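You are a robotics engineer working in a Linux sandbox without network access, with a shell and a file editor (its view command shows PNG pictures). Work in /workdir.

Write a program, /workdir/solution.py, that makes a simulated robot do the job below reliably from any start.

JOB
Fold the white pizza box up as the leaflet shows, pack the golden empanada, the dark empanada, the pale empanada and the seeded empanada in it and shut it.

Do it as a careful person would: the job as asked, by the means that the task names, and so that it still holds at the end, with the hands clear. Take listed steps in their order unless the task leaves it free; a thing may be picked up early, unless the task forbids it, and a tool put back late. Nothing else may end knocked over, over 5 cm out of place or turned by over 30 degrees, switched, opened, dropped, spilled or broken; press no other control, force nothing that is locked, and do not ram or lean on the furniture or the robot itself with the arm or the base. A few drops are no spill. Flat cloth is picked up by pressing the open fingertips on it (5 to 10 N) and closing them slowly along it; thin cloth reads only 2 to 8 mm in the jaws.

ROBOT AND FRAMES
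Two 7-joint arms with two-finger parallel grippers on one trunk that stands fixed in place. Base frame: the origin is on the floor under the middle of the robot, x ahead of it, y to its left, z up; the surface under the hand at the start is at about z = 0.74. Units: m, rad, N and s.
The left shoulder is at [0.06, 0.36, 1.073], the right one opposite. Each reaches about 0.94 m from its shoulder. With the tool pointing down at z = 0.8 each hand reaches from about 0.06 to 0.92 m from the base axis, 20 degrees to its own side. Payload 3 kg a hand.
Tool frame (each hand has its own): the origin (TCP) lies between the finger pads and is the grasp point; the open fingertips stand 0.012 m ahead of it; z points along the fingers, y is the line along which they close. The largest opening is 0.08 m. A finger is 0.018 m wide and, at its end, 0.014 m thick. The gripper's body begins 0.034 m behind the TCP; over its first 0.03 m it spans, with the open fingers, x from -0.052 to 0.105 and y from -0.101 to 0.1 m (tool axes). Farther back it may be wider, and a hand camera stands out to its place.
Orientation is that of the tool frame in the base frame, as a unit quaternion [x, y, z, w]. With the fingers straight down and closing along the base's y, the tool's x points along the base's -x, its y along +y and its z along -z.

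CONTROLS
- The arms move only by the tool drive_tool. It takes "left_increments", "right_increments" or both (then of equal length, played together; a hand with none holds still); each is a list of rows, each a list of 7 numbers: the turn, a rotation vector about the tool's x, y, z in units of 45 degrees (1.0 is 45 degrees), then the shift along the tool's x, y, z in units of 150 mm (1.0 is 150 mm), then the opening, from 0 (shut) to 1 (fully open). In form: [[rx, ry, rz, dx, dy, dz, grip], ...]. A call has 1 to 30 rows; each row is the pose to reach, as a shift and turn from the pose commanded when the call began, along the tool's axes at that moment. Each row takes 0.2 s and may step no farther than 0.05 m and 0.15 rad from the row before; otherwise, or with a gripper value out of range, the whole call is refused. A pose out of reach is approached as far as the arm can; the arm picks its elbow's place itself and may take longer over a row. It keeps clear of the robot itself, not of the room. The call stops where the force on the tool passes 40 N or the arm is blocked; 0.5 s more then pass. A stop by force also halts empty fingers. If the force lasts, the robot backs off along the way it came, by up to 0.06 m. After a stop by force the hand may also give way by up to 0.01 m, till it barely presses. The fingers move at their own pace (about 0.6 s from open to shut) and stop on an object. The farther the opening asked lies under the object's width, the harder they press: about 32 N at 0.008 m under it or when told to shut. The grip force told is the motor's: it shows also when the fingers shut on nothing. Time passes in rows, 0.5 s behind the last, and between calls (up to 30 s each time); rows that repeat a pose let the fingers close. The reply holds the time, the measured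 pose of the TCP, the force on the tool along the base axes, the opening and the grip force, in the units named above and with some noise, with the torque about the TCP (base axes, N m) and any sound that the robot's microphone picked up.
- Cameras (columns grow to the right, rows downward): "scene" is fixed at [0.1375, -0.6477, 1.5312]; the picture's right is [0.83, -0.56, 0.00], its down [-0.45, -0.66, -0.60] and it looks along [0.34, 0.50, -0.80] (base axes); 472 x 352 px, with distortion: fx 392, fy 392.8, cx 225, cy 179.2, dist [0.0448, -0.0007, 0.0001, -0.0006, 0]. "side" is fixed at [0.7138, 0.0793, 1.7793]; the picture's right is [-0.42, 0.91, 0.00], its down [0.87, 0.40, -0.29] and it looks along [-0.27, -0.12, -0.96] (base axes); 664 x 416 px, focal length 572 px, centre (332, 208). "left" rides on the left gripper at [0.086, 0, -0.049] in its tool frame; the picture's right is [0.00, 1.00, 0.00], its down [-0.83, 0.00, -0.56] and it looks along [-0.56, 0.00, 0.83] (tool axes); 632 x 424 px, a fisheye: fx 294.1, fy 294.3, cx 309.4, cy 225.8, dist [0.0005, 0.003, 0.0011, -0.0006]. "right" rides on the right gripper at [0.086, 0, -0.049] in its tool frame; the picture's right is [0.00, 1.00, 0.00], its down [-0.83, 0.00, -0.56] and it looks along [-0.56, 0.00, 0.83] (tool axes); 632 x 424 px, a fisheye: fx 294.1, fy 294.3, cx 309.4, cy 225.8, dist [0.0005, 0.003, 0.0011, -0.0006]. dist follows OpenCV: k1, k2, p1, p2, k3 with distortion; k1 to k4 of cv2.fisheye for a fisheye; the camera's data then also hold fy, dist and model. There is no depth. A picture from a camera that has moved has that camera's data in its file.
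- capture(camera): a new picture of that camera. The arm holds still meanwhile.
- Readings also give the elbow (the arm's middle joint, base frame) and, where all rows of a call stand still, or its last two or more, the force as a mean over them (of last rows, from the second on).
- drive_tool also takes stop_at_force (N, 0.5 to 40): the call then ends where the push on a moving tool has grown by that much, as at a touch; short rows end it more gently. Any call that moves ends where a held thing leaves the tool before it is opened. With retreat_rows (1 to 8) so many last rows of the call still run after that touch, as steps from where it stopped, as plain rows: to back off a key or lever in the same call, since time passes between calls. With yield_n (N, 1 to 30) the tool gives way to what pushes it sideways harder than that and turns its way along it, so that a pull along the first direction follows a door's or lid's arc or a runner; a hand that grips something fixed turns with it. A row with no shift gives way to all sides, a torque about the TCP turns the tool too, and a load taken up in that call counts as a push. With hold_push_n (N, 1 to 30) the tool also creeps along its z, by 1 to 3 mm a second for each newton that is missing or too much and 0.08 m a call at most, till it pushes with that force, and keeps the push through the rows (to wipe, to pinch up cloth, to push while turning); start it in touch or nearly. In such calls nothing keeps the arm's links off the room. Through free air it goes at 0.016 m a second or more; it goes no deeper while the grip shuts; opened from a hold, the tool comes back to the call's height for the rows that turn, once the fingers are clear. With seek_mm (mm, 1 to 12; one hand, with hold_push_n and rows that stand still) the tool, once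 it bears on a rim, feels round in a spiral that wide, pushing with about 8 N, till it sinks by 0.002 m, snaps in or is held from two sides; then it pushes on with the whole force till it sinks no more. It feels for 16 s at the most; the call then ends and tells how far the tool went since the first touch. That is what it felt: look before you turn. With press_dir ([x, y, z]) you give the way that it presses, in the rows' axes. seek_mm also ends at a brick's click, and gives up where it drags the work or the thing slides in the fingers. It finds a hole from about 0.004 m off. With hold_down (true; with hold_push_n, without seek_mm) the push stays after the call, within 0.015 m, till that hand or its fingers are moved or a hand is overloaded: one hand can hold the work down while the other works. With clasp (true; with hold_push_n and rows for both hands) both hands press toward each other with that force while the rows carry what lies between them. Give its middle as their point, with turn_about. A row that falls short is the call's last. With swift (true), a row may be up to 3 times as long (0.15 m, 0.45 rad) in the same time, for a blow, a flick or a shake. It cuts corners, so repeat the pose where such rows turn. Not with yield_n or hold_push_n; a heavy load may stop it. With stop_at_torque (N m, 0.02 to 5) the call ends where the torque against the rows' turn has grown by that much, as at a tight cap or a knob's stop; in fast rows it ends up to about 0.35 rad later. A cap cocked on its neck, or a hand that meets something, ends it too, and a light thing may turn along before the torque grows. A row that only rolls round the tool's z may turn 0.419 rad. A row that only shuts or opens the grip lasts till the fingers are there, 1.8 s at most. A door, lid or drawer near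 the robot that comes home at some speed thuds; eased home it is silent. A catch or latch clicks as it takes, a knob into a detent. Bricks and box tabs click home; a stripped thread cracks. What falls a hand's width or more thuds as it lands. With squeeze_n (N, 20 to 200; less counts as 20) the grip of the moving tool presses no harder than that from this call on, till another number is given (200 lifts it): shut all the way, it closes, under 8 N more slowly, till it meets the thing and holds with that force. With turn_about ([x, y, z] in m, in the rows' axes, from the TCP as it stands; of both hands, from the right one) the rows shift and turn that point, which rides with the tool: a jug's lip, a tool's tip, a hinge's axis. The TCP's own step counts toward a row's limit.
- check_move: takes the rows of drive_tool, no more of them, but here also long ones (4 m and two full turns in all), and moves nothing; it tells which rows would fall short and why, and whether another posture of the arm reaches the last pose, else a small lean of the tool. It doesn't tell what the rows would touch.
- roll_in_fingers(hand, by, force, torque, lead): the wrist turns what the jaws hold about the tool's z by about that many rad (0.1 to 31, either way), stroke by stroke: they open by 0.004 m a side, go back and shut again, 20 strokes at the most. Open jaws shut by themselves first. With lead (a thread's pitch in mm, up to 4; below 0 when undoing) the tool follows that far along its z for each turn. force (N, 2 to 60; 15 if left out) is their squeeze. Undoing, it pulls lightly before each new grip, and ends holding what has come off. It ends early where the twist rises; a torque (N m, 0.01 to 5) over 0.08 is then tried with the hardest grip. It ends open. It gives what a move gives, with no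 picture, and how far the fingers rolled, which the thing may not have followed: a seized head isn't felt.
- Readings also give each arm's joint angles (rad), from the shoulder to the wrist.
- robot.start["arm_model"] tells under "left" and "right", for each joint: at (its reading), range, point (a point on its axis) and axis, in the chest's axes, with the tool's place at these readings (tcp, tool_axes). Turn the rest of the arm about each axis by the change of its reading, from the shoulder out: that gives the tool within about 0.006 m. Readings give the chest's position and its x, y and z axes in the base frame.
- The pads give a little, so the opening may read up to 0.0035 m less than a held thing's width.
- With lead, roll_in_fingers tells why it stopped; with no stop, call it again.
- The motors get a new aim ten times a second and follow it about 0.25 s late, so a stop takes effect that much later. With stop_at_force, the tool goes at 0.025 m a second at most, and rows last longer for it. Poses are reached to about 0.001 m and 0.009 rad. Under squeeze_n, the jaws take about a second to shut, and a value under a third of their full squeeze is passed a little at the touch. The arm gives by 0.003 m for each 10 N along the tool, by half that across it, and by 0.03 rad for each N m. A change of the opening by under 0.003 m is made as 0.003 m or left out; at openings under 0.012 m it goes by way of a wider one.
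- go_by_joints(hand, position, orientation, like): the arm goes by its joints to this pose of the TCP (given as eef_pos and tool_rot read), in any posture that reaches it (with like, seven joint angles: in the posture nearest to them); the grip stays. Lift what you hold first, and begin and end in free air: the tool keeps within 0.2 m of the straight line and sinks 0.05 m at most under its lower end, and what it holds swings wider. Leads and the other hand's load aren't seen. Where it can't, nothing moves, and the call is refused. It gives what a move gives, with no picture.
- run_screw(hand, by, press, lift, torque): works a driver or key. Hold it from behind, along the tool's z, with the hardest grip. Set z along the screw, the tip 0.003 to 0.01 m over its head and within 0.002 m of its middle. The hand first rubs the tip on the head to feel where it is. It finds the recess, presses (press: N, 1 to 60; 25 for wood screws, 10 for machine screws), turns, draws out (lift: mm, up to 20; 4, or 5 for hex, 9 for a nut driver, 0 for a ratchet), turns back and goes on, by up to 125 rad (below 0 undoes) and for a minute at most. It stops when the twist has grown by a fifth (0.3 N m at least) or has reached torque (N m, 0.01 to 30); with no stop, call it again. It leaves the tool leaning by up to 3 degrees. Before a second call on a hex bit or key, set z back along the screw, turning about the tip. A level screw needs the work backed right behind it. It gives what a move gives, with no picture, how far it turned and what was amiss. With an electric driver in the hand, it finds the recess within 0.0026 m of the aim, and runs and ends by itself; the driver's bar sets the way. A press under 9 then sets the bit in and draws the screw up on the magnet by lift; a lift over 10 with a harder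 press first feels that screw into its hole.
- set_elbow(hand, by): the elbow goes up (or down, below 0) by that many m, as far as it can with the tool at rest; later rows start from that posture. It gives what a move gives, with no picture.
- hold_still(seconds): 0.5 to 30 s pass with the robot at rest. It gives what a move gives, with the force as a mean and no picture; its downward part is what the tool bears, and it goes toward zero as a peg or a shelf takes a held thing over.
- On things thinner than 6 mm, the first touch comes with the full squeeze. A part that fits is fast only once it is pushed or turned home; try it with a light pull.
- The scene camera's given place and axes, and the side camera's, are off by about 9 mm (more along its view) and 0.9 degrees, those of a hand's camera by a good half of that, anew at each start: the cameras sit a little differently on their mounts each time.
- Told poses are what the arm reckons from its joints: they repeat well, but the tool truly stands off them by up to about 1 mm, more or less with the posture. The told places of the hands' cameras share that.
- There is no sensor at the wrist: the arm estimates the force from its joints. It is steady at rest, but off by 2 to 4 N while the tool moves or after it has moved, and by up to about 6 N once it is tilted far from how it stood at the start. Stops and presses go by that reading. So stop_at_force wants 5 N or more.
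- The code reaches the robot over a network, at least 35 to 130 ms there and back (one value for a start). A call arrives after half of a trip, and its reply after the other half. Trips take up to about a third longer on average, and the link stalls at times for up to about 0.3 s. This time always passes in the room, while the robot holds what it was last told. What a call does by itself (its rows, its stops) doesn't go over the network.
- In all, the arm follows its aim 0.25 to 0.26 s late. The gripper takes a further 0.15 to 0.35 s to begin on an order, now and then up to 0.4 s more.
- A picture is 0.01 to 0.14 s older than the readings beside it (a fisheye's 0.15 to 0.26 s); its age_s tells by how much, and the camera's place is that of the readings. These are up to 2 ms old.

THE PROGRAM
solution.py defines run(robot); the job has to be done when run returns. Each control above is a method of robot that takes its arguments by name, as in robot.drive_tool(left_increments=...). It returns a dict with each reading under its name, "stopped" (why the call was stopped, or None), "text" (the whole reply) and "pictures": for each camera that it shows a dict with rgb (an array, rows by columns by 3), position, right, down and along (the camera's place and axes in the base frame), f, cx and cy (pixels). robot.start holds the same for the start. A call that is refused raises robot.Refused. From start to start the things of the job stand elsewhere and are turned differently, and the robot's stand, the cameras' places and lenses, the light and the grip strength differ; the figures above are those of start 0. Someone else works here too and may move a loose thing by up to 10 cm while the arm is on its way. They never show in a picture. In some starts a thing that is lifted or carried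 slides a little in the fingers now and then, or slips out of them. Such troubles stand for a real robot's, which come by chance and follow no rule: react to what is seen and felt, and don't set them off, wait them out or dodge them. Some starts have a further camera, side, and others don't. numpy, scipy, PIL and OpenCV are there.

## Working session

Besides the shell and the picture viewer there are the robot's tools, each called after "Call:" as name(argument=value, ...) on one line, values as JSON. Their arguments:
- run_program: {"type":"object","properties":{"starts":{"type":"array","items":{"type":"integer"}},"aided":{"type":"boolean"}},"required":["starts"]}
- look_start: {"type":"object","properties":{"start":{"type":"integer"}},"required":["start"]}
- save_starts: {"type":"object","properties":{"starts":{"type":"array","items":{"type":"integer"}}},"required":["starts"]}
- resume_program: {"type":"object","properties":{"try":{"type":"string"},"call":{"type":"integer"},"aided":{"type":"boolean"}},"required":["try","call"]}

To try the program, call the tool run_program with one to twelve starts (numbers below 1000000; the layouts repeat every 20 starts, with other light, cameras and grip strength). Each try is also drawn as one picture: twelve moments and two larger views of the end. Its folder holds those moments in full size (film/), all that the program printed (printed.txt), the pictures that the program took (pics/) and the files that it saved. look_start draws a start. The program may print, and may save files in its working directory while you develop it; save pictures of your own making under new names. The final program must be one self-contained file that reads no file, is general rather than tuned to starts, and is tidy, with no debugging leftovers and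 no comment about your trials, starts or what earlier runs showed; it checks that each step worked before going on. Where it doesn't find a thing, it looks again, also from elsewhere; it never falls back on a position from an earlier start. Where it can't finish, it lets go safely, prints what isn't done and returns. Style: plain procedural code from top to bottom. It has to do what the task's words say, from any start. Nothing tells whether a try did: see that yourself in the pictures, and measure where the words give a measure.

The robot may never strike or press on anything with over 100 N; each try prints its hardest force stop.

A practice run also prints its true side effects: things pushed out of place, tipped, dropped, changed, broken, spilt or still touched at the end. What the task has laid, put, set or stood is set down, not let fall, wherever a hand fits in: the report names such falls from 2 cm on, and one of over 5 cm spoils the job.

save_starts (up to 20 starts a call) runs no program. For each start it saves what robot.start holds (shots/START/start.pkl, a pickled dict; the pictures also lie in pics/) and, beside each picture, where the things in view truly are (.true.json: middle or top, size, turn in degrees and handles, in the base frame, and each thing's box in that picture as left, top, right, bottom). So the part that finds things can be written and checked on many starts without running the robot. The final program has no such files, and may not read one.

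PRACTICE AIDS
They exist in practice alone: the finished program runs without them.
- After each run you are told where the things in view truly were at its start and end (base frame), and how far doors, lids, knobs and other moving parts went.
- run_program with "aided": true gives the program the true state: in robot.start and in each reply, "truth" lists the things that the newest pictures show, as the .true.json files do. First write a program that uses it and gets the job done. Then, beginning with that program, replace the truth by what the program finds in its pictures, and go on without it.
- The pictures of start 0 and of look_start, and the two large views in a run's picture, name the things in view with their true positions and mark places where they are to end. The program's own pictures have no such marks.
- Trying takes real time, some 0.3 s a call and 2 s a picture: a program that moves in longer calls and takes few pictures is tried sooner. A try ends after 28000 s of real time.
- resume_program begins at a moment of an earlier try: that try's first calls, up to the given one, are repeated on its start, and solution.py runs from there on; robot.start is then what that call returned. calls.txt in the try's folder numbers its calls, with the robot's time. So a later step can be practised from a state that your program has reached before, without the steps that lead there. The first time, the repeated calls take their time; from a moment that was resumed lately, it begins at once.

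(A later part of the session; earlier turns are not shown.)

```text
truly, at the start (base frame, m): white pizza box middle [0.622, 0.034, 0.741], turned 173.0 degrees; golden empanada middle [0.635, 0.464, 0.767], turned -92.0 degrees; white pizza box inside top [0.622, 0.033, 0.743], turned 173.0 degrees; dark empanada middle [0.555, 0.46, 0.767], turned -85.0 degrees; pale empanada middle [0.638, 0.343, 0.767], turned -83.0 degrees; seeded empanada middle [0.558, 0.342, 0.767], turned -90.0 degrees; white pizza box right back ear middle [0.482, -0.066, 0.741], turned to 0.0 degrees (shut 90.0, open 0.0); white pizza box back wall middle [0.608, -0.082, 0.741], turned to -0.0 degrees (shut 90.0, open 0.0); white pizza box right side middle [0.496, 0.049, 0.741], turned to 0.0 degrees (shut 90.0, open 0.0); serving board middle [0.594, 0.403, 0.747], turned -178.0 degrees; white pizza box right lid wing middle [0.479, -0.183, 0.741], turned to 0.0 degrees (shut 90.0, open 0.0); white pizza box lid middle [0.595, -0.193, 0.741], turned to 0.0 degrees (shut 90.0, open 0.0); white pizza box right front ear middle [0.51, 0.166, 0.741], turned to -0.0 degrees (shut 90.0, open 0.0); white pizza box front wall middle [0.636, 0.151, 0.741], turned to -0.0 degrees (shut 90.0, open 0.0); white pizza box left back ear middle [0.735, -0.097, 0.741], turned to 0.0 degrees (shut 90.0, open 0.0); white pizza box left side middle [0.749, 0.019, 0.741], turned to 0.0 degrees (shut 90.0, open 0.0)
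truly, at the end (base frame, m): white pizza box middle [0.503, -0.082, 0.741], turned -176.0 degrees; golden empanada middle [0.548, -0.116, 0.756], turned -176.0 degrees; white pizza box inside top [0.503, -0.083, 0.743], turned -176.0 degrees; dark empanada middle [0.46, -0.121, 0.756], turned 3.0 degrees; pale empanada middle [0.544, -0.048, 0.756], turned -175.0 degrees; seeded empanada middle [0.458, -0.053, 0.756], turned -2.0 degrees; white pizza box lid middle [0.503, -0.089, 0.789], turned to 94.5 degrees (shut 90.0, open 0.0); white pizza box wall top middle [0.497, 0.007, 0.793], turned to 81.1 degrees (shut 90.0, open 0.0); white pizza box right lid wing middle [0.407, -0.093, 0.769], turned to 91.3 degrees (shut 90.0, open 0.0); white pizza box right side middle [0.402, -0.089, 0.767], turned to 89.6 degrees (shut 90.0, open 0.0); serving board middle [0.594, 0.403, 0.747], turned -178.0 degrees; white pizza box right back ear middle [0.436, -0.175, 0.767], turned to 89.5 degrees (shut 90.0, open 0.0); white pizza box inner wall middle [0.497, 0.003, 0.768], turned to 98.0 degrees (shut 90.0, open 0.0); white pizza box lid flap middle [0.497, -0.002, 0.765], turned to 85.3 degrees (shut 90.0, open 0.0); white pizza box front wall middle [0.497, 0.01, 0.767], turned to 89.5 degrees (shut 90.0, open 0.0); white pizza box back wall middle [0.509, -0.174, 0.767], turned to 87.7 degrees (shut 90.0, open 0.0)
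truly, parts that move: white pizza box right back ear turns from 90 (shut) to 0 (open) degrees: 0 at the start, -32.8 to 148.4 on the way, 89.5 at the end; white pizza box back wall turns from 90 (shut) to 0 (open) degrees: -0 at the start, -0.8 to 90.5 on the way, 87.7 at the end; white pizza box right side turns from 90 (shut) to 0 (open) degrees: 0 at the start, 0 to 147.9 on the way, 89.6 at the end; white pizza box right lid wing turns from 90 (shut) to 0 (open) degrees: 0 at the start, 0 to 154.2 on the way, 91.3 at the end; white pizza box lid turns from 90 (shut) to 0 (open) degrees: 0 at the start, -1.5 to 94.5 on the way, 94.5 at the end; white pizza box right front ear turns from 90 (shut) to 0 (open) degrees: -0 at the start, -32.9 to 145 on the way, 89.6 at the end; white pizza box front wall turns from 90 (shut) to 0 (open) degrees: -0 at the start, -0.3 to 90.9 on the way, 89.5 at the end; white pizza box left back ear turns from 90 (shut) to 0 (open) degrees: 0 at the start, -30.8 to 149.7 on the way, 89.5 at the end
the box has moved

start 109: the program ran to its end; ended at 1321 s after 734 calls; force stops 0; side effects: none; picture: runs/075_start109/film.png
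truly, at the start (base frame, m): white pizza box middle [0.634, -0.238, 0.742], turned 162.0 degrees; golden empanada middle [0.71, 0.08, 0.767], turned 179.0 degrees; white pizza box inside top [0.633, -0.24, 0.743], turned 162.0 degrees; dark empanada middle [0.705, 0.16, 0.767], turned -174.0 degrees; pale empanada middle [0.589, 0.075, 0.767], turned -172.0 degrees; seeded empanada middle [0.586, 0.155, 0.767], turned -179.0 degrees; white pizza box back wall middle [0.598, -0.35, 0.742], turned to -0.0 degrees (shut 90.0, open 0.0); white pizza box left side middle [0.755, -0.277, 0.742], turned to -0.0 degrees (shut 90.0, open 0.0); white pizza box right side middle [0.513, -0.199, 0.742], turned to -0.0 degrees (shut 90.0, open 0.0); white pizza box left back ear middle [0.72, -0.388, 0.742], turned to 0.0 degrees (shut 90.0, open 0.0); white pizza box right back ear middle [0.478, -0.311, 0.742], turned to 0.0 degrees (shut 90.0, open 0.0); white pizza box front wall middle [0.67, -0.126, 0.742], turned to -0.0 degrees (shut 90.0, open 0.0); white pizza box lid middle [0.564, -0.457, 0.741], turned to 0.0 degrees (shut 90.0, open 0.0); white pizza box wall top middle [0.678, -0.099, 0.741], turned to 0.0 degrees (shut 90.0, open 0.0); white pizza box left front ear middle [0.791, -0.165, 0.742], turned to 0.0 degrees (shut 90.0, open 0.0); white pizza box right front ear middle [0.549, -0.088, 0.742], turned to -0.0 degrees (shut 90.0, open 0.0)
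truly, at the end (base frame, m): white pizza box middle [0.503, -0.081, 0.741], turned -176.0 degrees; golden empanada middle [0.544, -0.116, 0.756], turned 178.0 degrees; white pizza box inside top [0.503, -0.083, 0.743], turned -176.0 degrees; dark empanada middle [0.463, -0.121, 0.756], turned 2.0 degrees; pale empanada middle [0.545, -0.045, 0.756], turned -176.0 degrees; seeded empanada middle [0.457, -0.051, 0.756], turned 3.0 degrees; white pizza box lid middle [0.503, -0.088, 0.789], turned to 94.3 degrees (shut 90.0, open 0.0); white pizza box wall top middle [0.497, 0.007, 0.793], turned to 80.2 degrees (shut 90.0, open 0.0); white pizza box right lid wing middle [0.407, -0.091, 0.769], turned to 91.1 degrees (shut 90.0, open 0.0); white pizza box right side middle [0.402, -0.088, 0.767], turned to 89.6 degrees (shut 90.0, open 0.0); white pizza box right front ear middle [0.425, 0.003, 0.767], turned to 89.6 degrees (shut 90.0, open 0.0); white pizza box inner wall middle [0.498, 0.003, 0.769], turned to 98.9 degrees (shut 90.0, open 0.0); white pizza box lid flap middle [0.498, -0.001, 0.765], turned to 85.6 degrees (shut 90.0, open 0.0); white pizza box front wall middle [0.497, 0.01, 0.767], turned to 89.5 degrees (shut 90.0, open 0.0); white pizza box back wall middle [0.509, -0.174, 0.767], turned to 87.9 degrees (shut 90.0, open 0.0); white pizza box left lid wing middle [0.6, -0.079, 0.769], turned to 89.9 degrees (shut 90.0, open 0.0)
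truly, parts that move: white pizza box back wall turns from 90 (shut) to 0 (open) degrees: -0 at the start, -0.8 to 90.5 on the way, 87.9 at the end; white pizza box left side turns from 90 (shut) to 0 (open) degrees: -0 at the start, -0 to 147.5 on the way, 89.6 at the end; white pizza box right side turns from 90 (shut) to 0 (open) degrees: -0 at the start, -0 to 146.8 on the way, 89.6 at the end; white pizza box left back ear turns from 90 (shut) to 0 (open) degrees: 0 at the start, -30.7 to 146.4 on the way, 89.5 at the end; white pizza box right back ear turns from 90 (shut) to 0 (open) degrees: 0 at the start, -27.9 to 149.6 on the way, 89.5 at the end; white pizza box front wall turns from 90 (shut) to 0 (open) degrees: -0 at the start, -0 to 90.8 on the way, 89.5 at the end; white pizza box lid turns from 90 (shut) to 0 (open) degrees: 0 at the start, -1.6 to 94.3 on the way, 94.3 at the end; white pizza box wall top turns from 90 (shut) to 0 (open) degrees: 0 at the start, 0 to 97.6 on the way, 80.2 at the end
the box has moved
the empanada has slipped out
the empanada has slipped out
the box has moved

start 110: the program ran to its end; ended at 1158 s after 642 calls; force stops 0; side effects: none; picture: runs/075_start110/film.png
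truly, at the start (base frame, m): white pizza box middle [0.563, -0.309, 0.741], turned 153.0 degrees; golden empanada middle [0.558, 0.167, 0.767], turned 12.0 degrees; white pizza box inside top [0.562, -0.31, 0.743], turned 153.0 degrees; dark empanada middle [0.582, 0.09, 0.767], turned 19.0 degrees; pale empanada middle [0.676, 0.199, 0.767], turned 21.0 degrees; seeded empanada middle [0.696, 0.121, 0.767], turned 14.0 degrees; white pizza box front wall middle [0.617, -0.205, 0.741], turned to -0.0 degrees (shut 90.0, open 0.0); white pizza box right side middle [0.45, -0.25, 0.741], turned to 0.0 degrees (shut 90.0, open 0.0); white pizza box wall top middle [0.63, -0.179, 0.741], turned to -0.0 degrees (shut 90.0, open 0.0); white pizza box back wall middle [0.508, -0.413, 0.741], turned to -0.0 degrees (shut 90.0, open 0.0); white pizza box left side middle [0.675, -0.367, 0.741], turned to 0.0 degrees (shut 90.0, open 0.0); white pizza box right front ear middle [0.504, -0.146, 0.741], turned to -0.0 degrees (shut 90.0, open 0.0); white pizza box inner wall middle [0.643, -0.154, 0.741], turned to -0.0 degrees (shut 90.0, open 0.0); white pizza box right back ear middle [0.396, -0.354, 0.741], turned to 0.0 degrees (shut 90.0, open 0.0); white pizza box left front ear middle [0.729, -0.263, 0.741], turned to -0.0 degrees (shut 90.0, open 0.0); white pizza box left back ear middle [0.621, -0.471, 0.741], turned to 0.0 degrees (shut 90.0, open 0.0)
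truly, at the end (base frame, m): white pizza box middle [0.503, -0.092, 0.741], turned -176.0 degrees; golden empanada middle [0.548, -0.126, 0.756], turned -180.0 degrees; white pizza box inside top [0.503, -0.094, 0.743], turned -176.0 degrees; dark empanada middle [0.462, -0.132, 0.756], turned 3.0 degrees; pale empanada middle [0.543, -0.058, 0.756], turned -176.0 degrees; seeded empanada middle [0.455, -0.064, 0.756], turned 3.0 degrees; white pizza box lid middle [0.504, -0.099, 0.789], turned to 94.5 degrees (shut 90.0, open 0.0); white pizza box wall top middle [0.497, -0.004, 0.793], turned to 80.9 degrees (shut 90.0, open 0.0); white pizza box right lid wing middle [0.407, -0.104, 0.769], turned to 90.4 degrees (shut 90.0, open 0.0); white pizza box right side middle [0.402, -0.099, 0.767], turned to 89.7 degrees (shut 90.0, open 0.0); white pizza box right front ear middle [0.424, -0.009, 0.767], turned to 89.6 degrees (shut 90.0, open 0.0); white pizza box inner wall middle [0.497, -0.008, 0.769], turned to 98.2 degrees (shut 90.0, open 0.0); white pizza box lid flap middle [0.497, -0.012, 0.765], turned to 85.3 degrees (shut 90.0, open 0.0); white pizza box front wall middle [0.496, -0.001, 0.767], turned to 89.5 degrees (shut 90.0, open 0.0); white pizza box back wall middle [0.51, -0.185, 0.767], turned to 87.7 degrees (shut 90.0, open 0.0); white pizza box left lid wing middle [0.6, -0.09, 0.769], turned to 90.1 degrees (shut 90.0, open 0.0)
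truly, parts that move: white pizza box front wall turns from 90 (shut) to 0 (open) degrees: -0 at the start, -0.1 to 91 on the way, 89.5 at the end; white pizza box right side turns from 90 (shut) to 0 (open) degrees: 0 at the start, 0 to 147.4 on the way, 89.7 at the end; white pizza box wall top turns from 90 (shut) to 0 (open) degrees: -0 at the start, -0.2 to 97.8 on the way, 80.9 at the end; white pizza box back wall turns from 90 (shut) to 0 (open) degrees: -0 at the start, -0.2 to 90.5 on the way, 87.7 at the end; white pizza box left side turns from 90 (shut) to 0 (open) degrees: 0 at the start, 0 to 148.2 on the way, 89.6 at the end; white pizza box right front ear turns from 90 (shut) to 0 (open) degrees: -0 at the start, -30.5 to 143.8 on the way, 89.6 at the end; white pizza box inner wall turns from 90 (shut) to 0 (open) degrees: -0 at the start, -0 to 108.7 on the way, 98.2 at the end; white pizza box right back ear turns from 90 (shut) to 0 (open) degrees: 0 at the start, -30.4 to 148.6 on the way, 89.5 at the end

start 111: the program ran to its end; ended at 1180 s after 649 calls; force stops 0; side effects: none; picture: runs/075_start111/film.png
truly, at the start (base frame, m): white pizza box middle [0.493, -0.208, 0.741], turned 148.0 degrees; golden empanada middle [0.558, 0.062, 0.767], turned 128.0 degrees; white pizza box inside top [0.492, -0.209, 0.743], turned 148.0 degrees; dark empanada middle [0.616, 0.117, 0.767], turned 135.0 degrees; pale empanada middle [0.477, 0.152, 0.767], turned 137.0 degrees; seeded empanada middle [0.537, 0.205, 0.767], turned 130.0 degrees; white pizza box front wall middle [0.555, -0.108, 0.741], turned to -0.0 degrees (shut 90.0, open 0.0); white pizza box right side middle [0.385, -0.141, 0.741], turned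 to 0.0 degrees (shut 90.0, open 0.0); white pizza box back wall middle [0.431, -0.308, 0.741], turned to -0.0 degrees (shut 90.0, open 0.0); white pizza box wall top middle [0.57, -0.084, 0.741], turned to -0.0 degrees (shut 90.0, open 0.0); white pizza box left side middle [0.601, -0.275, 0.741], turned to 0.0 degrees (shut 90.0, open 0.0); serving board middle [0.55, 0.135, 0.747], turned 42.0 degrees; white pizza box right front ear middle [0.447, -0.041, 0.741], turned to -0.0 degrees (shut 90.0, open 0.0); white pizza box inner wall middle [0.585, -0.06, 0.741], turned to -0.0 degrees (shut 90.0, open 0.0); white pizza box left front ear middle [0.663, -0.175, 0.741], turned to -0.0 degrees (shut 90.0, open 0.0); white pizza box right back ear middle [0.323, -0.24, 0.741], turned to 0.0 degrees (shut 90.0, open 0.0)
truly, at the end (base frame, m): white pizza box middle [0.516, -0.134, 0.741], turned -178.0 degrees; golden empanada middle [0.561, -0.17, 0.756], turned -178.0 degrees; white pizza box inside top [0.516, -0.135, 0.743], turned -178.0 degrees; dark empanada middle [0.476, -0.172, 0.756], turned 1.0 degrees; pale empanada middle [0.559, -0.101, 0.756], turned -177.0 degrees; seeded empanada middle [0.472, -0.104, 0.756], turned 4.0 degrees; white pizza box lid middle [0.517, -0.141, 0.789], turned to 94.5 degrees (shut 90.0, open 0.0); white pizza box wall top middle [0.513, -0.045, 0.793], turned to 80.0 degrees (shut 90.0, open 0.0); white pizza box right lid wing middle [0.42, -0.142, 0.769], turned to 91.4 degrees (shut 90.0, open 0.0); white pizza box right side middle [0.415, -0.138, 0.767], turned to 90.3 degrees (shut 90.0, open 0.0); white pizza box right front ear middle [0.441, -0.048, 0.767], turned to 89.6 degrees (shut 90.0, open 0.0);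 white pizza box right back ear middle [0.447, -0.225, 0.767], turned to 89.5 degrees (shut 90.0, open 0.0); white pizza box inner wall middle [0.513, -0.049, 0.769], turned to 99.1 degrees (shut 90.0, open 0.0); white pizza box lid flap middle [0.513, -0.054, 0.765], turned to 85.3 degrees (shut 90.0, open 0.0); white pizza box front wall middle [0.513, -0.042, 0.767], turned to 89.5 degrees (shut 90.0, open 0.0); white pizza box back wall middle [0.52, -0.226, 0.767], turned to 87.7 degrees (shut 90.0, open 0.0)
truly, parts that move: white pizza box front wall turns from 90 (shut) to 0 (open) degrees: -0 at the start, -1.9 to 90.8 on the way, 89.5 at the end; white pizza box right side turns from 90 (shut) to 0 (open) degrees: 0 at the start, 0 to 146.7 on the way, 90.3 at the end; white pizza box back wall turns from 90 (shut) to 0 (open) degrees: -0 at the start, -0.6 to 90.5 on the way, 87.7 at the end; white pizza box wall top turns from 90 (shut) to 0 (open) degrees: -0 at the start, -0 to 98 on the way, 80 at the end; white pizza box left side turns from 90 (shut) to 0 (open) degrees: 0 at the start, 0 to 148.1 on the way, 89.6 at the end; white pizza box right front ear turns from 90 (shut) to 0 (open) degrees: -0 at the start, -27.9 to 143 on the way, 89.6 at the end; white pizza box inner wall turns from 90 (shut) to 0 (open) degrees: -0 at the start, -0 to 110.7 on the way, 99.1 at the end; white pizza box left front ear turns from 90 (shut) to 0 (open) degrees: -0 at the start, -33.4 to 141.8 on the way, 89.6 at the end
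the box has moved
```

View /workdir/runs/075_start109/film.png

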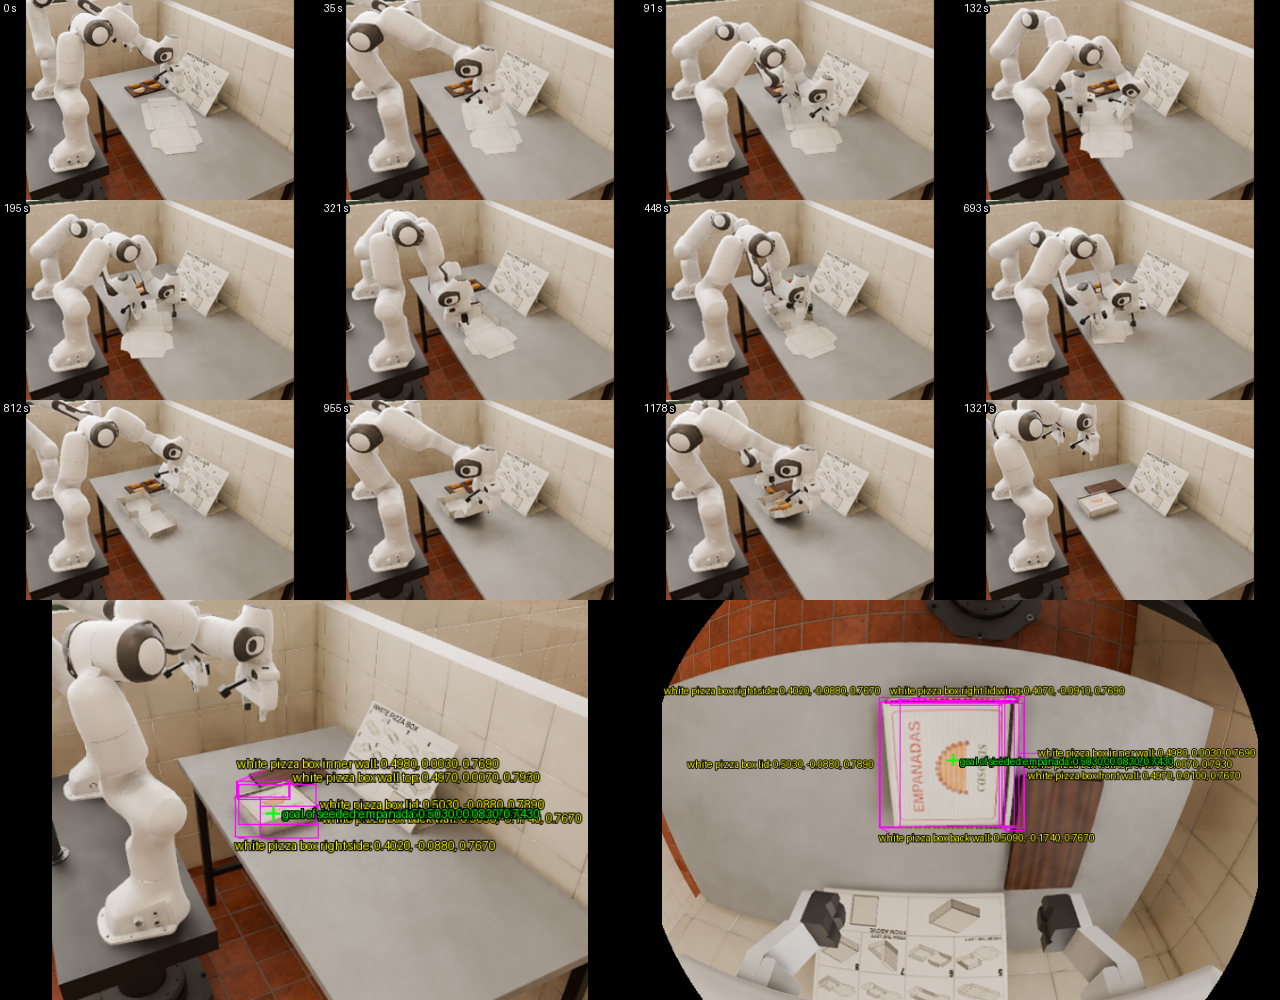

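```bash
cd /workdir && cp solution.py v/solution_075.py 2>/dev/null; ls runs/075_start109 runs/075_start109/film; head -5 runs/075_start109/calls.txt; cat runs/075_start109/printed.txt; ls v | head -50
```

```text
runs/075_start109:
calls.txt
film
film.png
pics
printed.txt
solution.py

runs/075_start109/film:
00_0s.png
01_35s.png
02_91s.png
03_132s.png
04_195s.png
05_321s.png
06_448s.png
07_693s.png
08_812s.png
09_955s.png
10_1178s.png
11_1321s.png
1 2.6 s drive_tool
2 3.7 s go_by_joints
3 6.3 s drive_tool
4 7.4 s hold_still
5 7.5 s capture
the box has moved
the empanada has slipped out
the empanada has slipped out
the box has moved
a.png
b.png
emp.png
looks.png
s.png
s5.png
scenes.png
solution_075.py
top.txt
```

```bash
cd /workdir && ls runs/075_start109/pics | grep -v json | tail -40 | tr '\n' ' '; echo; grep -n capture runs/075_start109/calls.txt | tail -36 | tr '\n' ';'
```

```text
524_right.png 527_right.png 535_right.png 537_left.png 549_right.png 552_right.png 558_left.png 561_left.png 564_left.png 567_left.png 586_left.png 589_left.png 593_left.png 596_left.png 615_left.png 618_left.png 621_left.png 624_left.png 644_left.png 647_left.png 650_left.png 653_left.png 673_left.png 676_left.png 679_left.png 682_left.png 701_left.png 704_left.png 707_left.png 710_left.png 730_left.png 733_left.png 742_right.png 744_left.png 752_right.png 755_right.png 763_right.png 765_left.png 791_right.png 794_right.png 
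496:496 945.3 s capture;499:499 948.2 s capture;504:504 959.4 s capture;507:507 963.4 s capture;510:510 967.9 s capture;513:513 970.9 s capture;532:532 998.0 s capture;535:535 1002.0 s capture;538:538 1006.5 s capture;541:541 1009.6 s capture;560:560 1044.5 s capture;563:563 1048.5 s capture;566:566 1053.2 s capture;569:569 1056.3 s capture;588:588 1081.2 s capture;591:591 1085.2 s capture;594:594 1089.9 s capture;597:597 1093.0 s capture;616:616 1119.2 s capture;619:619 1123.2 s capture;622:622 1128.0 s capture;625:625 1131.0 s capture;644:644 1163.1 s capture;647:647 1167.2 s capture;650:650 1173.5 s capture;653:653 1176.6 s capture;672:672 1208.7 s capture;675:675 1212.7 s capture;684:684 1231.8 s capture;686:686 1232.9 s capture;693:693 1247.0 s capture;696:696 1249.9 s capture;704:704 1265.6 s capture;706:706 1266.8 s capture;731:731 1317.9 s capture;734:734 1320.9 s capture;
```

Call:
run_program(starts=[112,113,114,115,116,117,118,119,125,129,132,137], aided=false)

```text
start 112: the program ran to its end; ended at 1257 s after 690 calls; force stops 0; side effects: none; picture: runs/076_start112/film.png
truly, at the start (base frame, m): white pizza box middle [0.387, -0.203, 0.741], turned -177.0 degrees; golden empanada middle [0.463, 0.184, 0.767], turned -44.0 degrees; white pizza box inside top [0.387, -0.204, 0.743], turned -177.0 degrees; dark empanada middle [0.413, 0.122, 0.767], turned -37.0 degrees; pale empanada middle [0.556, 0.105, 0.767], turned -35.0 degrees; seeded empanada middle [0.503, 0.045, 0.767], turned -42.0 degrees; leaflet middle [0.759, -0.308, 0.873], turned -102.0 degrees; white pizza box left back ear middle [0.52, -0.312, 0.741], turned to 0.0 degrees (shut 90.0, open 0.0); white pizza box left side middle [0.514, -0.196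, 0.741], turned to 0.0 degrees (shut 90.0, open 0.0); serving board middle [0.481, 0.113, 0.747], turned -130.0 degrees; white pizza box left lid wing middle [0.517, -0.429, 0.741], turned to 0.0 degrees (shut 90.0, open 0.0); white pizza box back wall middle [0.394, -0.32, 0.741], turned to -0.0 degrees (shut 90.0, open 0.0); white pizza box left front ear middle [0.508, -0.078, 0.741], turned to -0.0 degrees (shut 90.0, open 0.0); white pizza box lid middle [0.4, -0.432, 0.741], turned to 0.0 degrees (shut 90.0, open 0.0); white pizza box front wall middle [0.381, -0.086, 0.741], turned to -0.0 degrees (shut 90.0, open 0.0); white pizza box wall top middle [0.379, -0.057, 0.741], turned to -0.0 degrees (shut 90.0, open 0.0)
truly, at the end (base frame, m): white pizza box middle [0.464, -0.156, 0.741], turned -178.0 degrees; golden empanada middle [0.511, -0.192, 0.756], turned 178.0 degrees; white pizza box inside top [0.464, -0.158, 0.743], turned -178.0 degrees; dark empanada middle [0.419, -0.194, 0.756], turned 2.0 degrees; pale empanada middle [0.51, -0.123, 0.756], turned -177.0 degrees; seeded empanada middle [0.419, -0.126, 0.756], turned -3.0 degrees; white pizza box lid middle [0.465, -0.163, 0.789], turned to 94.4 degrees (shut 90.0, open 0.0); white pizza box wall top middle [0.461, -0.067, 0.793], turned to 79.7 degrees (shut 90.0, open 0.0); white pizza box right lid wing middle [0.368, -0.163, 0.769], turned to 91.9 degrees (shut 90.0, open 0.0); white pizza box right side middle [0.363, -0.159, 0.767], turned to 89.6 degrees (shut 90.0, open 0.0); white pizza box right front ear middle [0.389, -0.07, 0.767], turned to 89.6 degrees (shut 90.0, open 0.0); white pizza box right back ear middle [0.394, -0.247, 0.767], turned to 89.5 degrees (shut 90.0,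 open 0.0); white pizza box inner wall middle [0.462, -0.071, 0.769], turned to 99.4 degrees (shut 90.0, open 0.0); white pizza box lid flap middle [0.462, -0.076, 0.765], turned to 85.4 degrees (shut 90.0, open 0.0); white pizza box front wall middle [0.461, -0.064, 0.767], turned to 89.5 degrees (shut 90.0, open 0.0); white pizza box back wall middle [0.468, -0.248, 0.767], turned to 87.8 degrees (shut 90.0, open 0.0)
truly, parts that move: white pizza box left back ear turns from 90 (shut) to 0 (open) degrees: 0 at the start, -28.5 to 147.6 on the way, 89.9 at the end; white pizza box left side turns from 90 (shut) to 0 (open) degrees: 0 at the start, 0 to 147 on the way, 89.6 at the end; white pizza box left lid wing turns from 90 (shut) to 0 (open) degrees: 0 at the start, 0 to 156.2 on the way, 90.1 at the end; white pizza box back wall turns from 90 (shut) to 0 (open) degrees: -0 at the start, -0.5 to 90.5 on the way, 87.8 at the end; white pizza box left front ear turns from 90 (shut) to 0 (open) degrees: -0 at the start, -28.6 to 143.7 on the way, 89.6 at the end; white pizza box lid turns from 90 (shut) to 0 (open) degrees: 0 at the start, -1.7 to 94.4 on the way, 94.4 at the end; white pizza box front wall turns from 90 (shut) to 0 (open) degrees: -0 at the start, -0 to 90.6 on the way, 89.5 at the end; white pizza box wall top turns from 90 (shut) to 0 (open) degrees: -0 at the start, -0.1 to 98.1 on the way, 79.7 at the end
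the empanada has moved

start 113: the program ran to its end; ended at 1185 s after 611 calls; force stops 0; side effects: none; picture: runs/076_start113/film.png
truly, at the start (base frame, m): white pizza box middle [0.435, -0.142, 0.741], turned 167.0 degrees; golden empanada middle [0.428, 0.179, 0.767], turned 88.0 degrees; white pizza box inside top [0.434, -0.144, 0.743], turned 167.0 degrees; dark empanada middle [0.508, 0.183, 0.767], turned 95.0 degrees; pale empanada middle [0.425, 0.3, 0.767], turned 97.0 degrees; seeded empanada middle [0.505, 0.301, 0.767], turned 90.0 degrees; serving board middle [0.47, 0.24, 0.747], turned 2.0 degrees; white pizza box left side middle [0.559, -0.171, 0.741], turned to 0.0 degrees (shut 90.0, open 0.0); white pizza box left back ear middle [0.532, -0.285, 0.741], turned to 0.0 degrees (shut 90.0, open 0.0); leaflet middle [0.798, -0.265, 0.873], turned -82.0 degrees; white pizza box left front ear middle [0.585, -0.057, 0.741], turned to -0.0 degrees (shut 90.0, open 0.0); white pizza box back wall middle [0.408, -0.257, 0.741], turned to -0.0 degrees (shut 90.0, open 0.0); white pizza box front wall middle [0.462, -0.028, 0.741], turned to -0.0 degrees (shut 90.0, open 0.0); white pizza box wall top middle [0.468, 0.0, 0.741], turned to -0.0 degrees (shut 90.0, open 0.0); white pizza box inner wall middle [0.475, 0.027, 0.741], turned to -0.0 degrees (shut 90.0, open 0.0); white pizza box left lid wing middle [0.496, -0.396, 0.741], turned to 0.0 degrees (shut 90.0, open 0.0)
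truly, at the end (base frame, m): white pizza box middle [0.503, -0.084, 0.741], turned -176.0 degrees; golden empanada middle [0.549, -0.12, 0.756], turned -173.0 degrees; white pizza box inside top [0.503, -0.086, 0.743], turned -176.0 degrees; dark empanada middle [0.463, -0.124, 0.756], turned 4.0 degrees; pale empanada middle [0.543, -0.051, 0.756], turned -176.0 degrees; seeded empanada middle [0.46, -0.057, 0.756], turned 3.0 degrees; serving board middle [0.47, 0.24, 0.747], turned 2.0 degrees; white pizza box lid middle [0.503, -0.092, 0.789], turned to 94.5 degrees (shut 90.0, open 0.0); white pizza box wall top middle [0.497, 0.004, 0.793], turned to 80.3 degrees (shut 90.0, open 0.0); white pizza box right lid wing middle [0.407, -0.095, 0.769], turned to 90.9 degrees (shut 90.0, open 0.0); white pizza box right side middle [0.402, -0.091, 0.767], turned to 90.2 degrees (shut 90.0, open 0.0); white pizza box right front ear middle [0.425, -0.001, 0.767], turned to 89.6 degrees (shut 90.0, open 0.0); white pizza box inner wall middle [0.497, 0.0, 0.769], turned to 98.8 degrees (shut 90.0, open 0.0); white pizza box lid flap middle [0.498, -0.005, 0.765], turned to 85.3 degrees (shut 90.0, open 0.0); white pizza box front wall middle [0.497, 0.007, 0.767], turned to 89.5 degrees (shut 90.0, open 0.0); white pizza box back wall middle [0.509, -0.177, 0.767], turned to 87.7 degrees (shut 90.0, open 0.0)
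truly, parts that move: white pizza box left side turns from 90 (shut) to 0 (open) degrees: 0 at the start, 0 to 148.2 on the way, 89.6 at the end; white pizza box left back ear turns from 90 (shut) to 0 (open) degrees: 0 at the start, -33.8 to 149 on the way, 89.5 at the end; white pizza box left front ear turns from 90 (shut) to 0 (open) degrees: -0 at the start, -33.8 to 141.7 on the way, 89.6 at the end; white pizza box back wall turns from 90 (shut) to 0 (open) degrees: -0 at the start, -0.8 to 90.5 on the way, 87.7 at the end; white pizza box front wall turns from 90 (shut) to 0 (open) degrees: -0 at the start, -0 to 90.9 on the way, 89.5 at the end; white pizza box wall top turns from 90 (shut) to 0 (open) degrees: -0 at the start, -0 to 98.2 on the way, 80.3 at the end; white pizza box inner wall turns from 90 (shut) to 0 (open) degrees: -0 at the start, -0 to 109.9 on the way, 98.8 at the end; white pizza box left lid wing turns from 90 (shut) to 0 (open) degrees: 0 at the start, 0 to 155.7 on the way, 89.9 at the end

start 114: the program ran to its end; ended at 1243 s after 666 calls; force stops 1, the hardest at 40 N; side effects: none; picture: runs/076_start114/film.png
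truly, at the start (base frame, m): white pizza box middle [0.554, -0.168, 0.741], turned 161.0 degrees; golden empanada middle [0.417, 0.132, 0.767], turned 70.0 degrees; white pizza box inside top [0.553, -0.169, 0.743], turned 161.0 degrees; dark empanada middle [0.495, 0.112, 0.767], turned 77.0 degrees; pale empanada middle [0.451, 0.248, 0.767], turned 79.0 degrees; seeded empanada middle [0.528, 0.225, 0.767], turned 72.0 degrees; leaflet middle [0.848, -0.294, 0.873], turned -97.0 degrees; white pizza box left side middle [0.674, -0.208, 0.741], turned to 0.0 degrees (shut 90.0, open 0.0); white pizza box left back ear middle [0.637, -0.319, 0.741], turned to 0.0 degrees (shut 90.0, open 0.0); white pizza box left front ear middle [0.711, -0.097, 0.741], turned to -0.0 degrees (shut 90.0, open 0.0); white pizza box back wall middle [0.516, -0.279, 0.741], turned to -0.0 degrees (shut 90.0, open 0.0); white pizza box front wall middle [0.591, -0.057, 0.741], turned to -0.0 degrees (shut 90.0, open 0.0); white pizza box wall top middle [0.6, -0.029, 0.741], turned to -0.0 degrees (shut 90.0, open 0.0); serving board middle [0.475, 0.178, 0.747], turned -16.0 degrees; white pizza box inner wall middle [0.609, -0.002, 0.741], turned to -0.0 degrees (shut 90.0, open 0.0); white pizza box left lid wing middle [0.59, -0.426, 0.741], turned to 0.0 degrees (shut 90.0, open 0.0)
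truly, at the end (base frame, m): white pizza box middle [0.503, -0.093, 0.741], turned -176.0 degrees; golden empanada middle [0.549, -0.127, 0.756], turned 180.0 degrees; white pizza box inside top [0.503, -0.094, 0.743], turned -176.0 degrees; dark empanada middle [0.463, -0.133, 0.756], turned 4.0 degrees; pale empanada middle [0.545, -0.059, 0.756], turned -176.0 degrees; seeded empanada middle [0.46, -0.063, 0.756], turned 1.0 degrees; white pizza box lid middle [0.504, -0.1, 0.789], turned to 94.5 degrees (shut 90.0, open 0.0); white pizza box wall top middle [0.497, -0.004, 0.793], turned to 81.3 degrees (shut 90.0, open 0.0); white pizza box right lid wing middle [0.407, -0.103, 0.769], turned to 90.7 degrees (shut 90.0, open 0.0); white pizza box right side middle [0.402, -0.099, 0.767], turned to 89.8 degrees (shut 90.0, open 0.0); serving board middle [0.475, 0.178, 0.747], turned -16.0 degrees; white pizza box right front ear middle [0.425, -0.009, 0.767], turned to 89.6 degrees (shut 90.0, open 0.0); white pizza box right back ear middle [0.436, -0.186, 0.767], turned to 89.5 degrees (shut 90.0, open 0.0); white pizza box inner wall middle [0.498, -0.008, 0.768], turned to 97.8 degrees (shut 90.0, open 0.0); white pizza box lid flap middle [0.498, -0.013, 0.765], turned to 85.3 degrees (shut 90.0, open 0.0); white pizza box front wall middle [0.497, -0.001, 0.767], turned to 89.5 degrees (shut 90.0, open 0.0)
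truly, parts that move: white pizza box left side turns from 90 (shut) to 0 (open) degrees: 0 at the start, 0 to 147.9 on the way, 89.6 at the end; white pizza box left back ear turns from 90 (shut) to 0 (open) degrees: 0 at the start, -32.4 to 148.1 on the way, 89.7 at the end; white pizza box left front ear turns from 90 (shut) to 0 (open) degrees: -0 at the start, -32.5 to 145.3 on the way, 89.6 at the end; white pizza box back wall turns from 90 (shut) to 0 (open) degrees: -0 at the start, -4.9 to 90.5 on the way, 87.7 at the end; white pizza box front wall turns from 90 (shut) to 0 (open) degrees: -0 at the start, -0 to 90.7 on the way, 89.5 at the end; white pizza box wall top turns from 90 (shut) to 0 (open) degrees: -0 at the start, -0 to 98 on the way, 81.3 at the end; white pizza box inner wall turns from 90 (shut) to 0 (open) degrees: -0 at the start, -0 to 109.4 on the way, 97.8 at the end; white pizza box left lid wing turns from 90 (shut) to 0 (open) degrees: 0 at the start, 0 to 154.6 on the way, 90.2 at the end
a move of the left hand has stopped in row 23 (right hand): the force on the tool passed its limit at 40 N (the readings are from after the stop); the commanded pose is now the measured one
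the empanada is no longer there

start 115: the program ran to its end; ended at 1204 s after 664 calls; force stops 0; side effects: none; picture: runs/076_start115/film.png
truly, at the start (base frame, m): white pizza box middle [0.495, -0.256, 0.741], turned 166.0 degrees; golden empanada middle [0.452, 0.111, 0.767], turned 99.0 degrees; white pizza box inside top [0.494, -0.258, 0.743], turned 166.0 degrees; dark empanada middle [0.53, 0.13, 0.767], turned 106.0 degrees; pale empanada middle [0.427, 0.23, 0.767], turned 108.0 degrees; seeded empanada middle [0.505, 0.246, 0.767], turned 101.0 degrees; white pizza box front wall middle [0.523, -0.142, 0.741], turned to -0.0 degrees (shut 90.0, open 0.0); serving board middle [0.481, 0.179, 0.747], turned 13.0 degrees; white pizza box wall top middle [0.529, -0.114, 0.741], turned to -0.0 degrees (shut 90.0, open 0.0); white pizza box right side middle [0.371, -0.226, 0.741], turned to 0.0 degrees (shut 90.0, open 0.0); white pizza box inner wall middle [0.536, -0.087, 0.741], turned to -0.0 degrees (shut 90.0, open 0.0); white pizza box right front ear middle [0.399, -0.112, 0.741], turned to -0.0 degrees (shut 90.0, open 0.0); white pizza box left side middle [0.618, -0.286, 0.741], turned to 0.0 degrees (shut 90.0, open 0.0); white pizza box left front ear middle [0.646, -0.172, 0.741], turned to -0.0 degrees (shut 90.0, open 0.0); white pizza box back wall middle [0.467, -0.37, 0.741], turned to -0.0 degrees (shut 90.0, open 0.0); white pizza box right back ear middle [0.344, -0.339, 0.741], turned to 0.0 degrees (shut 90.0, open 0.0)
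truly, at the end (base frame, m): white pizza box middle [0.502, -0.081, 0.741], turned -175.0 degrees; golden empanada middle [0.553, -0.115, 0.756], turned -173.0 degrees; white pizza box inside top [0.502, -0.082, 0.743], turned -175.0 degrees; dark empanada middle [0.462, -0.121, 0.756], turned 0.0 degrees; pale empanada middle [0.546, -0.044, 0.756], turned -175.0 degrees; seeded empanada middle [0.457, -0.052, 0.756], turned 2.0 degrees; white pizza box lid middle [0.502, -0.088, 0.789], turned to 94.5 degrees (shut 90.0, open 0.0); white pizza box wall top middle [0.495, 0.008, 0.793], turned to 80.4 degrees (shut 90.0, open 0.0); white pizza box right lid wing middle [0.406, -0.093, 0.769], turned to 90.7 degrees (shut 90.0, open 0.0); white pizza box right side middle [0.401, -0.089, 0.767], turned to 90.1 degrees (shut 90.0, open 0.0); serving board middle [0.481, 0.179, 0.747], turned 13.0 degrees; white pizza box right back ear middle [0.436, -0.175, 0.767], turned to 89.5 degrees (shut 90.0, open 0.0); white pizza box inner wall middle [0.495, 0.004, 0.769], turned to 98.7 degrees (shut 90.0, open 0.0); white pizza box lid flap middle [0.495, -0.001, 0.765], turned to 85.3 degrees (shut 90.0, open 0.0); white pizza box front wall middle [0.494, 0.011, 0.767], turned to 89.5 degrees (shut 90.0, open 0.0); white pizza box back wall middle [0.51, -0.173, 0.767], turned to 87.7 degrees (shut 90.0, open 0.0)
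truly, parts that move: white pizza box front wall turns from 90 (shut) to 0 (open) degrees: -0 at the start, -0 to 90.7 on the way, 89.5 at the end; white pizza box wall top turns from 90 (shut) to 0 (open) degrees: -0 at the start, -0 to 97.7 on the way, 80.4 at the end; white pizza box right side turns from 90 (shut) to 0 (open) degrees: 0 at the start, 0 to 147.2 on the way, 90.1 at the end; white pizza box inner wall turns from 90 (shut) to 0 (open) degrees: -0 at the start, -0 to 108.4 on the way, 98.7 at the end; white pizza box right front ear turns from 90 (shut) to 0 (open) degrees: -0 at the start, -29.7 to 142.2 on the way, 89.6 at the end; white pizza box left side turns from 90 (shut) to 0 (open) degrees: 0 at the start, 0 to 148.9 on the way, 89.6 at the end; white pizza box left front ear turns from 90 (shut) to 0 (open) degrees: -0 at the start, -36.7 to 141.8 on the way, 89.6 at the end; white pizza box back wall turns from 90 (shut) to 0 (open) degrees: -0 at the start, -0.2 to 90.5 on the way, 87.7 at the end
the empanada is no longer there
the empanada has slipped out

start 116: the program ran to its end; ended at 1196 s after 630 calls; force stops 0; side effects: none; picture: runs/076_start116/film.png
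truly, at the start (base frame, m): white pizza box middle [0.476, -0.249, 0.741], turned 154.0 degrees; golden empanada middle [0.726, 0.209, 0.767], turned -131.0 degrees; white pizza box inside top [0.475, -0.251, 0.743], turned 154.0 degrees; dark empanada middle [0.662, 0.256, 0.767], turned -124.0 degrees; pale empanada middle [0.653, 0.113, 0.767], turned -122.0 degrees; seeded empanada middle [0.59, 0.162, 0.767], turned -129.0 degrees; serving board middle [0.656, 0.188, 0.747], turned 143.0 degrees; white pizza box left side middle [0.59, -0.305, 0.741], turned to 0.0 degrees (shut 90.0, open 0.0); white pizza box left front ear middle [0.642, -0.2, 0.741], turned to -0.0 degrees (shut 90.0, open 0.0); white pizza box front wall middle [0.528, -0.144, 0.741], turned to -0.0 degrees (shut 90.0, open 0.0); white pizza box wall top middle [0.541, -0.118, 0.741], turned to -0.0 degrees (shut 90.0, open 0.0); white pizza box inner wall middle [0.553, -0.093, 0.741], turned to -0.0 degrees (shut 90.0, open 0.0); white pizza box left back ear middle [0.538, -0.41, 0.741], turned to 0.0 degrees (shut 90.0, open 0.0); white pizza box back wall middle [0.424, -0.354, 0.741], turned to -0.0 degrees (shut 90.0, open 0.0); white pizza box right side middle [0.362, -0.193, 0.741], turned to 0.0 degrees (shut 90.0, open 0.0); white pizza box right front ear middle [0.414, -0.087, 0.741], turned to -0.0 degrees (shut 90.0, open 0.0)
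truly, at the end (base frame, m): white pizza box middle [0.502, -0.082, 0.741], turned -176.0 degrees; golden empanada middle [0.548, -0.116, 0.756], turned 178.0 degrees; white pizza box inside top [0.502, -0.084, 0.743], turned -176.0 degrees; dark empanada middle [0.461, -0.122, 0.756], turned 4.0 degrees; pale empanada middle [0.543, -0.049, 0.756], turned -178.0 degrees; seeded empanada middle [0.458, -0.054, 0.756], turned 0.0 degrees; white pizza box lid middle [0.503, -0.089, 0.789], turned to 94.5 degrees (shut 90.0, open 0.0); white pizza box wall top middle [0.496, 0.006, 0.793], turned to 81.0 degrees (shut 90.0, open 0.0); white pizza box right lid wing middle [0.406, -0.094, 0.769], turned to 91.7 degrees (shut 90.0, open 0.0); white pizza box right side middle [0.401, -0.089, 0.767], turned to 89.8 degrees (shut 90.0, open 0.0); white pizza box right front ear middle [0.424, 0.001, 0.767], turned to 89.6 degrees (shut 90.0, open 0.0); white pizza box inner wall middle [0.496, 0.002, 0.768], turned to 98.1 degrees (shut 90.0, open 0.0); white pizza box lid flap middle [0.496, -0.002, 0.765], turned to 85.3 degrees (shut 90.0, open 0.0); white pizza box back wall middle [0.509, -0.174, 0.767], turned to 87.7 degrees (shut 90.0, open 0.0); white pizza box front wall middle [0.495, 0.01, 0.767], turned to 89.5 degrees (shut 90.0, open 0.0); white pizza box left lid wing middle [0.599, -0.079, 0.769], turned to 90.1 degrees (shut 90.0, open 0.0)
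truly, parts that move: white pizza box left side turns from 90 (shut) to 0 (open) degrees: 0 at the start, 0 to 150.2 on the way, 89.8 at the end; white pizza box left front ear turns from 90 (shut) to 0 (open) degrees: -0 at the start, -42.3 to 142.9 on the way, 89.6 at the end; white pizza box front wall turns from 90 (shut) to 0 (open) degrees: -0 at the start, -0 to 90.6 on the way, 89.5 at the end; white pizza box wall top turns from 90 (shut) to 0 (open) degrees: -0 at the start, -0 to 97.8 on the way, 81 at the end; white pizza box inner wall turns from 90 (shut) to 0 (open) degrees: -0 at the start, -0 to 109.1 on the way, 98.1 at the end; white pizza box left back ear turns from 90 (shut) to 0 (open) degrees: 0 at the start, -42.3 to 148.6 on the way, 89.5 at the end; white pizza box back wall turns from 90 (shut) to 0 (open) degrees: -0 at the start, -0.4 to 90.5 on the way, 87.7 at the end; white pizza box right side turns from 90 (shut) to 0 (open) degrees: 0 at the start, 0 to 147.5 on the way, 89.8 at the end
the box has moved

start 117: the program ran to its end; ended at 1176 s after 632 calls; force stops 0; side effects: none; picture: runs/076_start117/film.png
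truly, at the start (base frame, m): white pizza box middle [0.524, -0.198, 0.741], turned -164.0 degrees; golden empanada middle [0.461, 0.298, 0.767], turned -23.0 degrees; white pizza box inside top [0.525, -0.2, 0.743], turned -164.0 degrees; dark empanada middle [0.436, 0.222, 0.767], turned -16.0 degrees; pale empanada middle [0.575, 0.257, 0.767], turned -14.0 degrees; seeded empanada middle [0.547, 0.182, 0.767], turned -21.0 degrees; white pizza box back wall middle [0.557, -0.311, 0.741], turned to -0.0 degrees (shut 90.0, open 0.0); white pizza box front wall middle [0.491, -0.086, 0.741], turned to -0.0 degrees (shut 90.0, open 0.0); white pizza box right side middle [0.402, -0.234, 0.741], turned to 0.0 degrees (shut 90.0, open 0.0); white pizza box left side middle [0.646, -0.163, 0.741], turned to 0.0 degrees (shut 90.0, open 0.0); white pizza box wall top middle [0.483, -0.058, 0.741], turned to -0.0 degrees (shut 90.0, open 0.0); white pizza box right back ear middle [0.435, -0.346, 0.741], turned to 0.0 degrees (shut 90.0, open 0.0); white pizza box right front ear middle [0.369, -0.121, 0.741], turned to -0.0 degrees (shut 90.0, open 0.0); white pizza box inner wall middle [0.476, -0.031, 0.741], turned to -0.0 degrees (shut 90.0, open 0.0); white pizza box left back ear middle [0.679, -0.275, 0.741], turned to 0.0 degrees (shut 90.0, open 0.0); white pizza box left front ear middle [0.613, -0.05, 0.741], turned to -0.0 degrees (shut 90.0, open 0.0)
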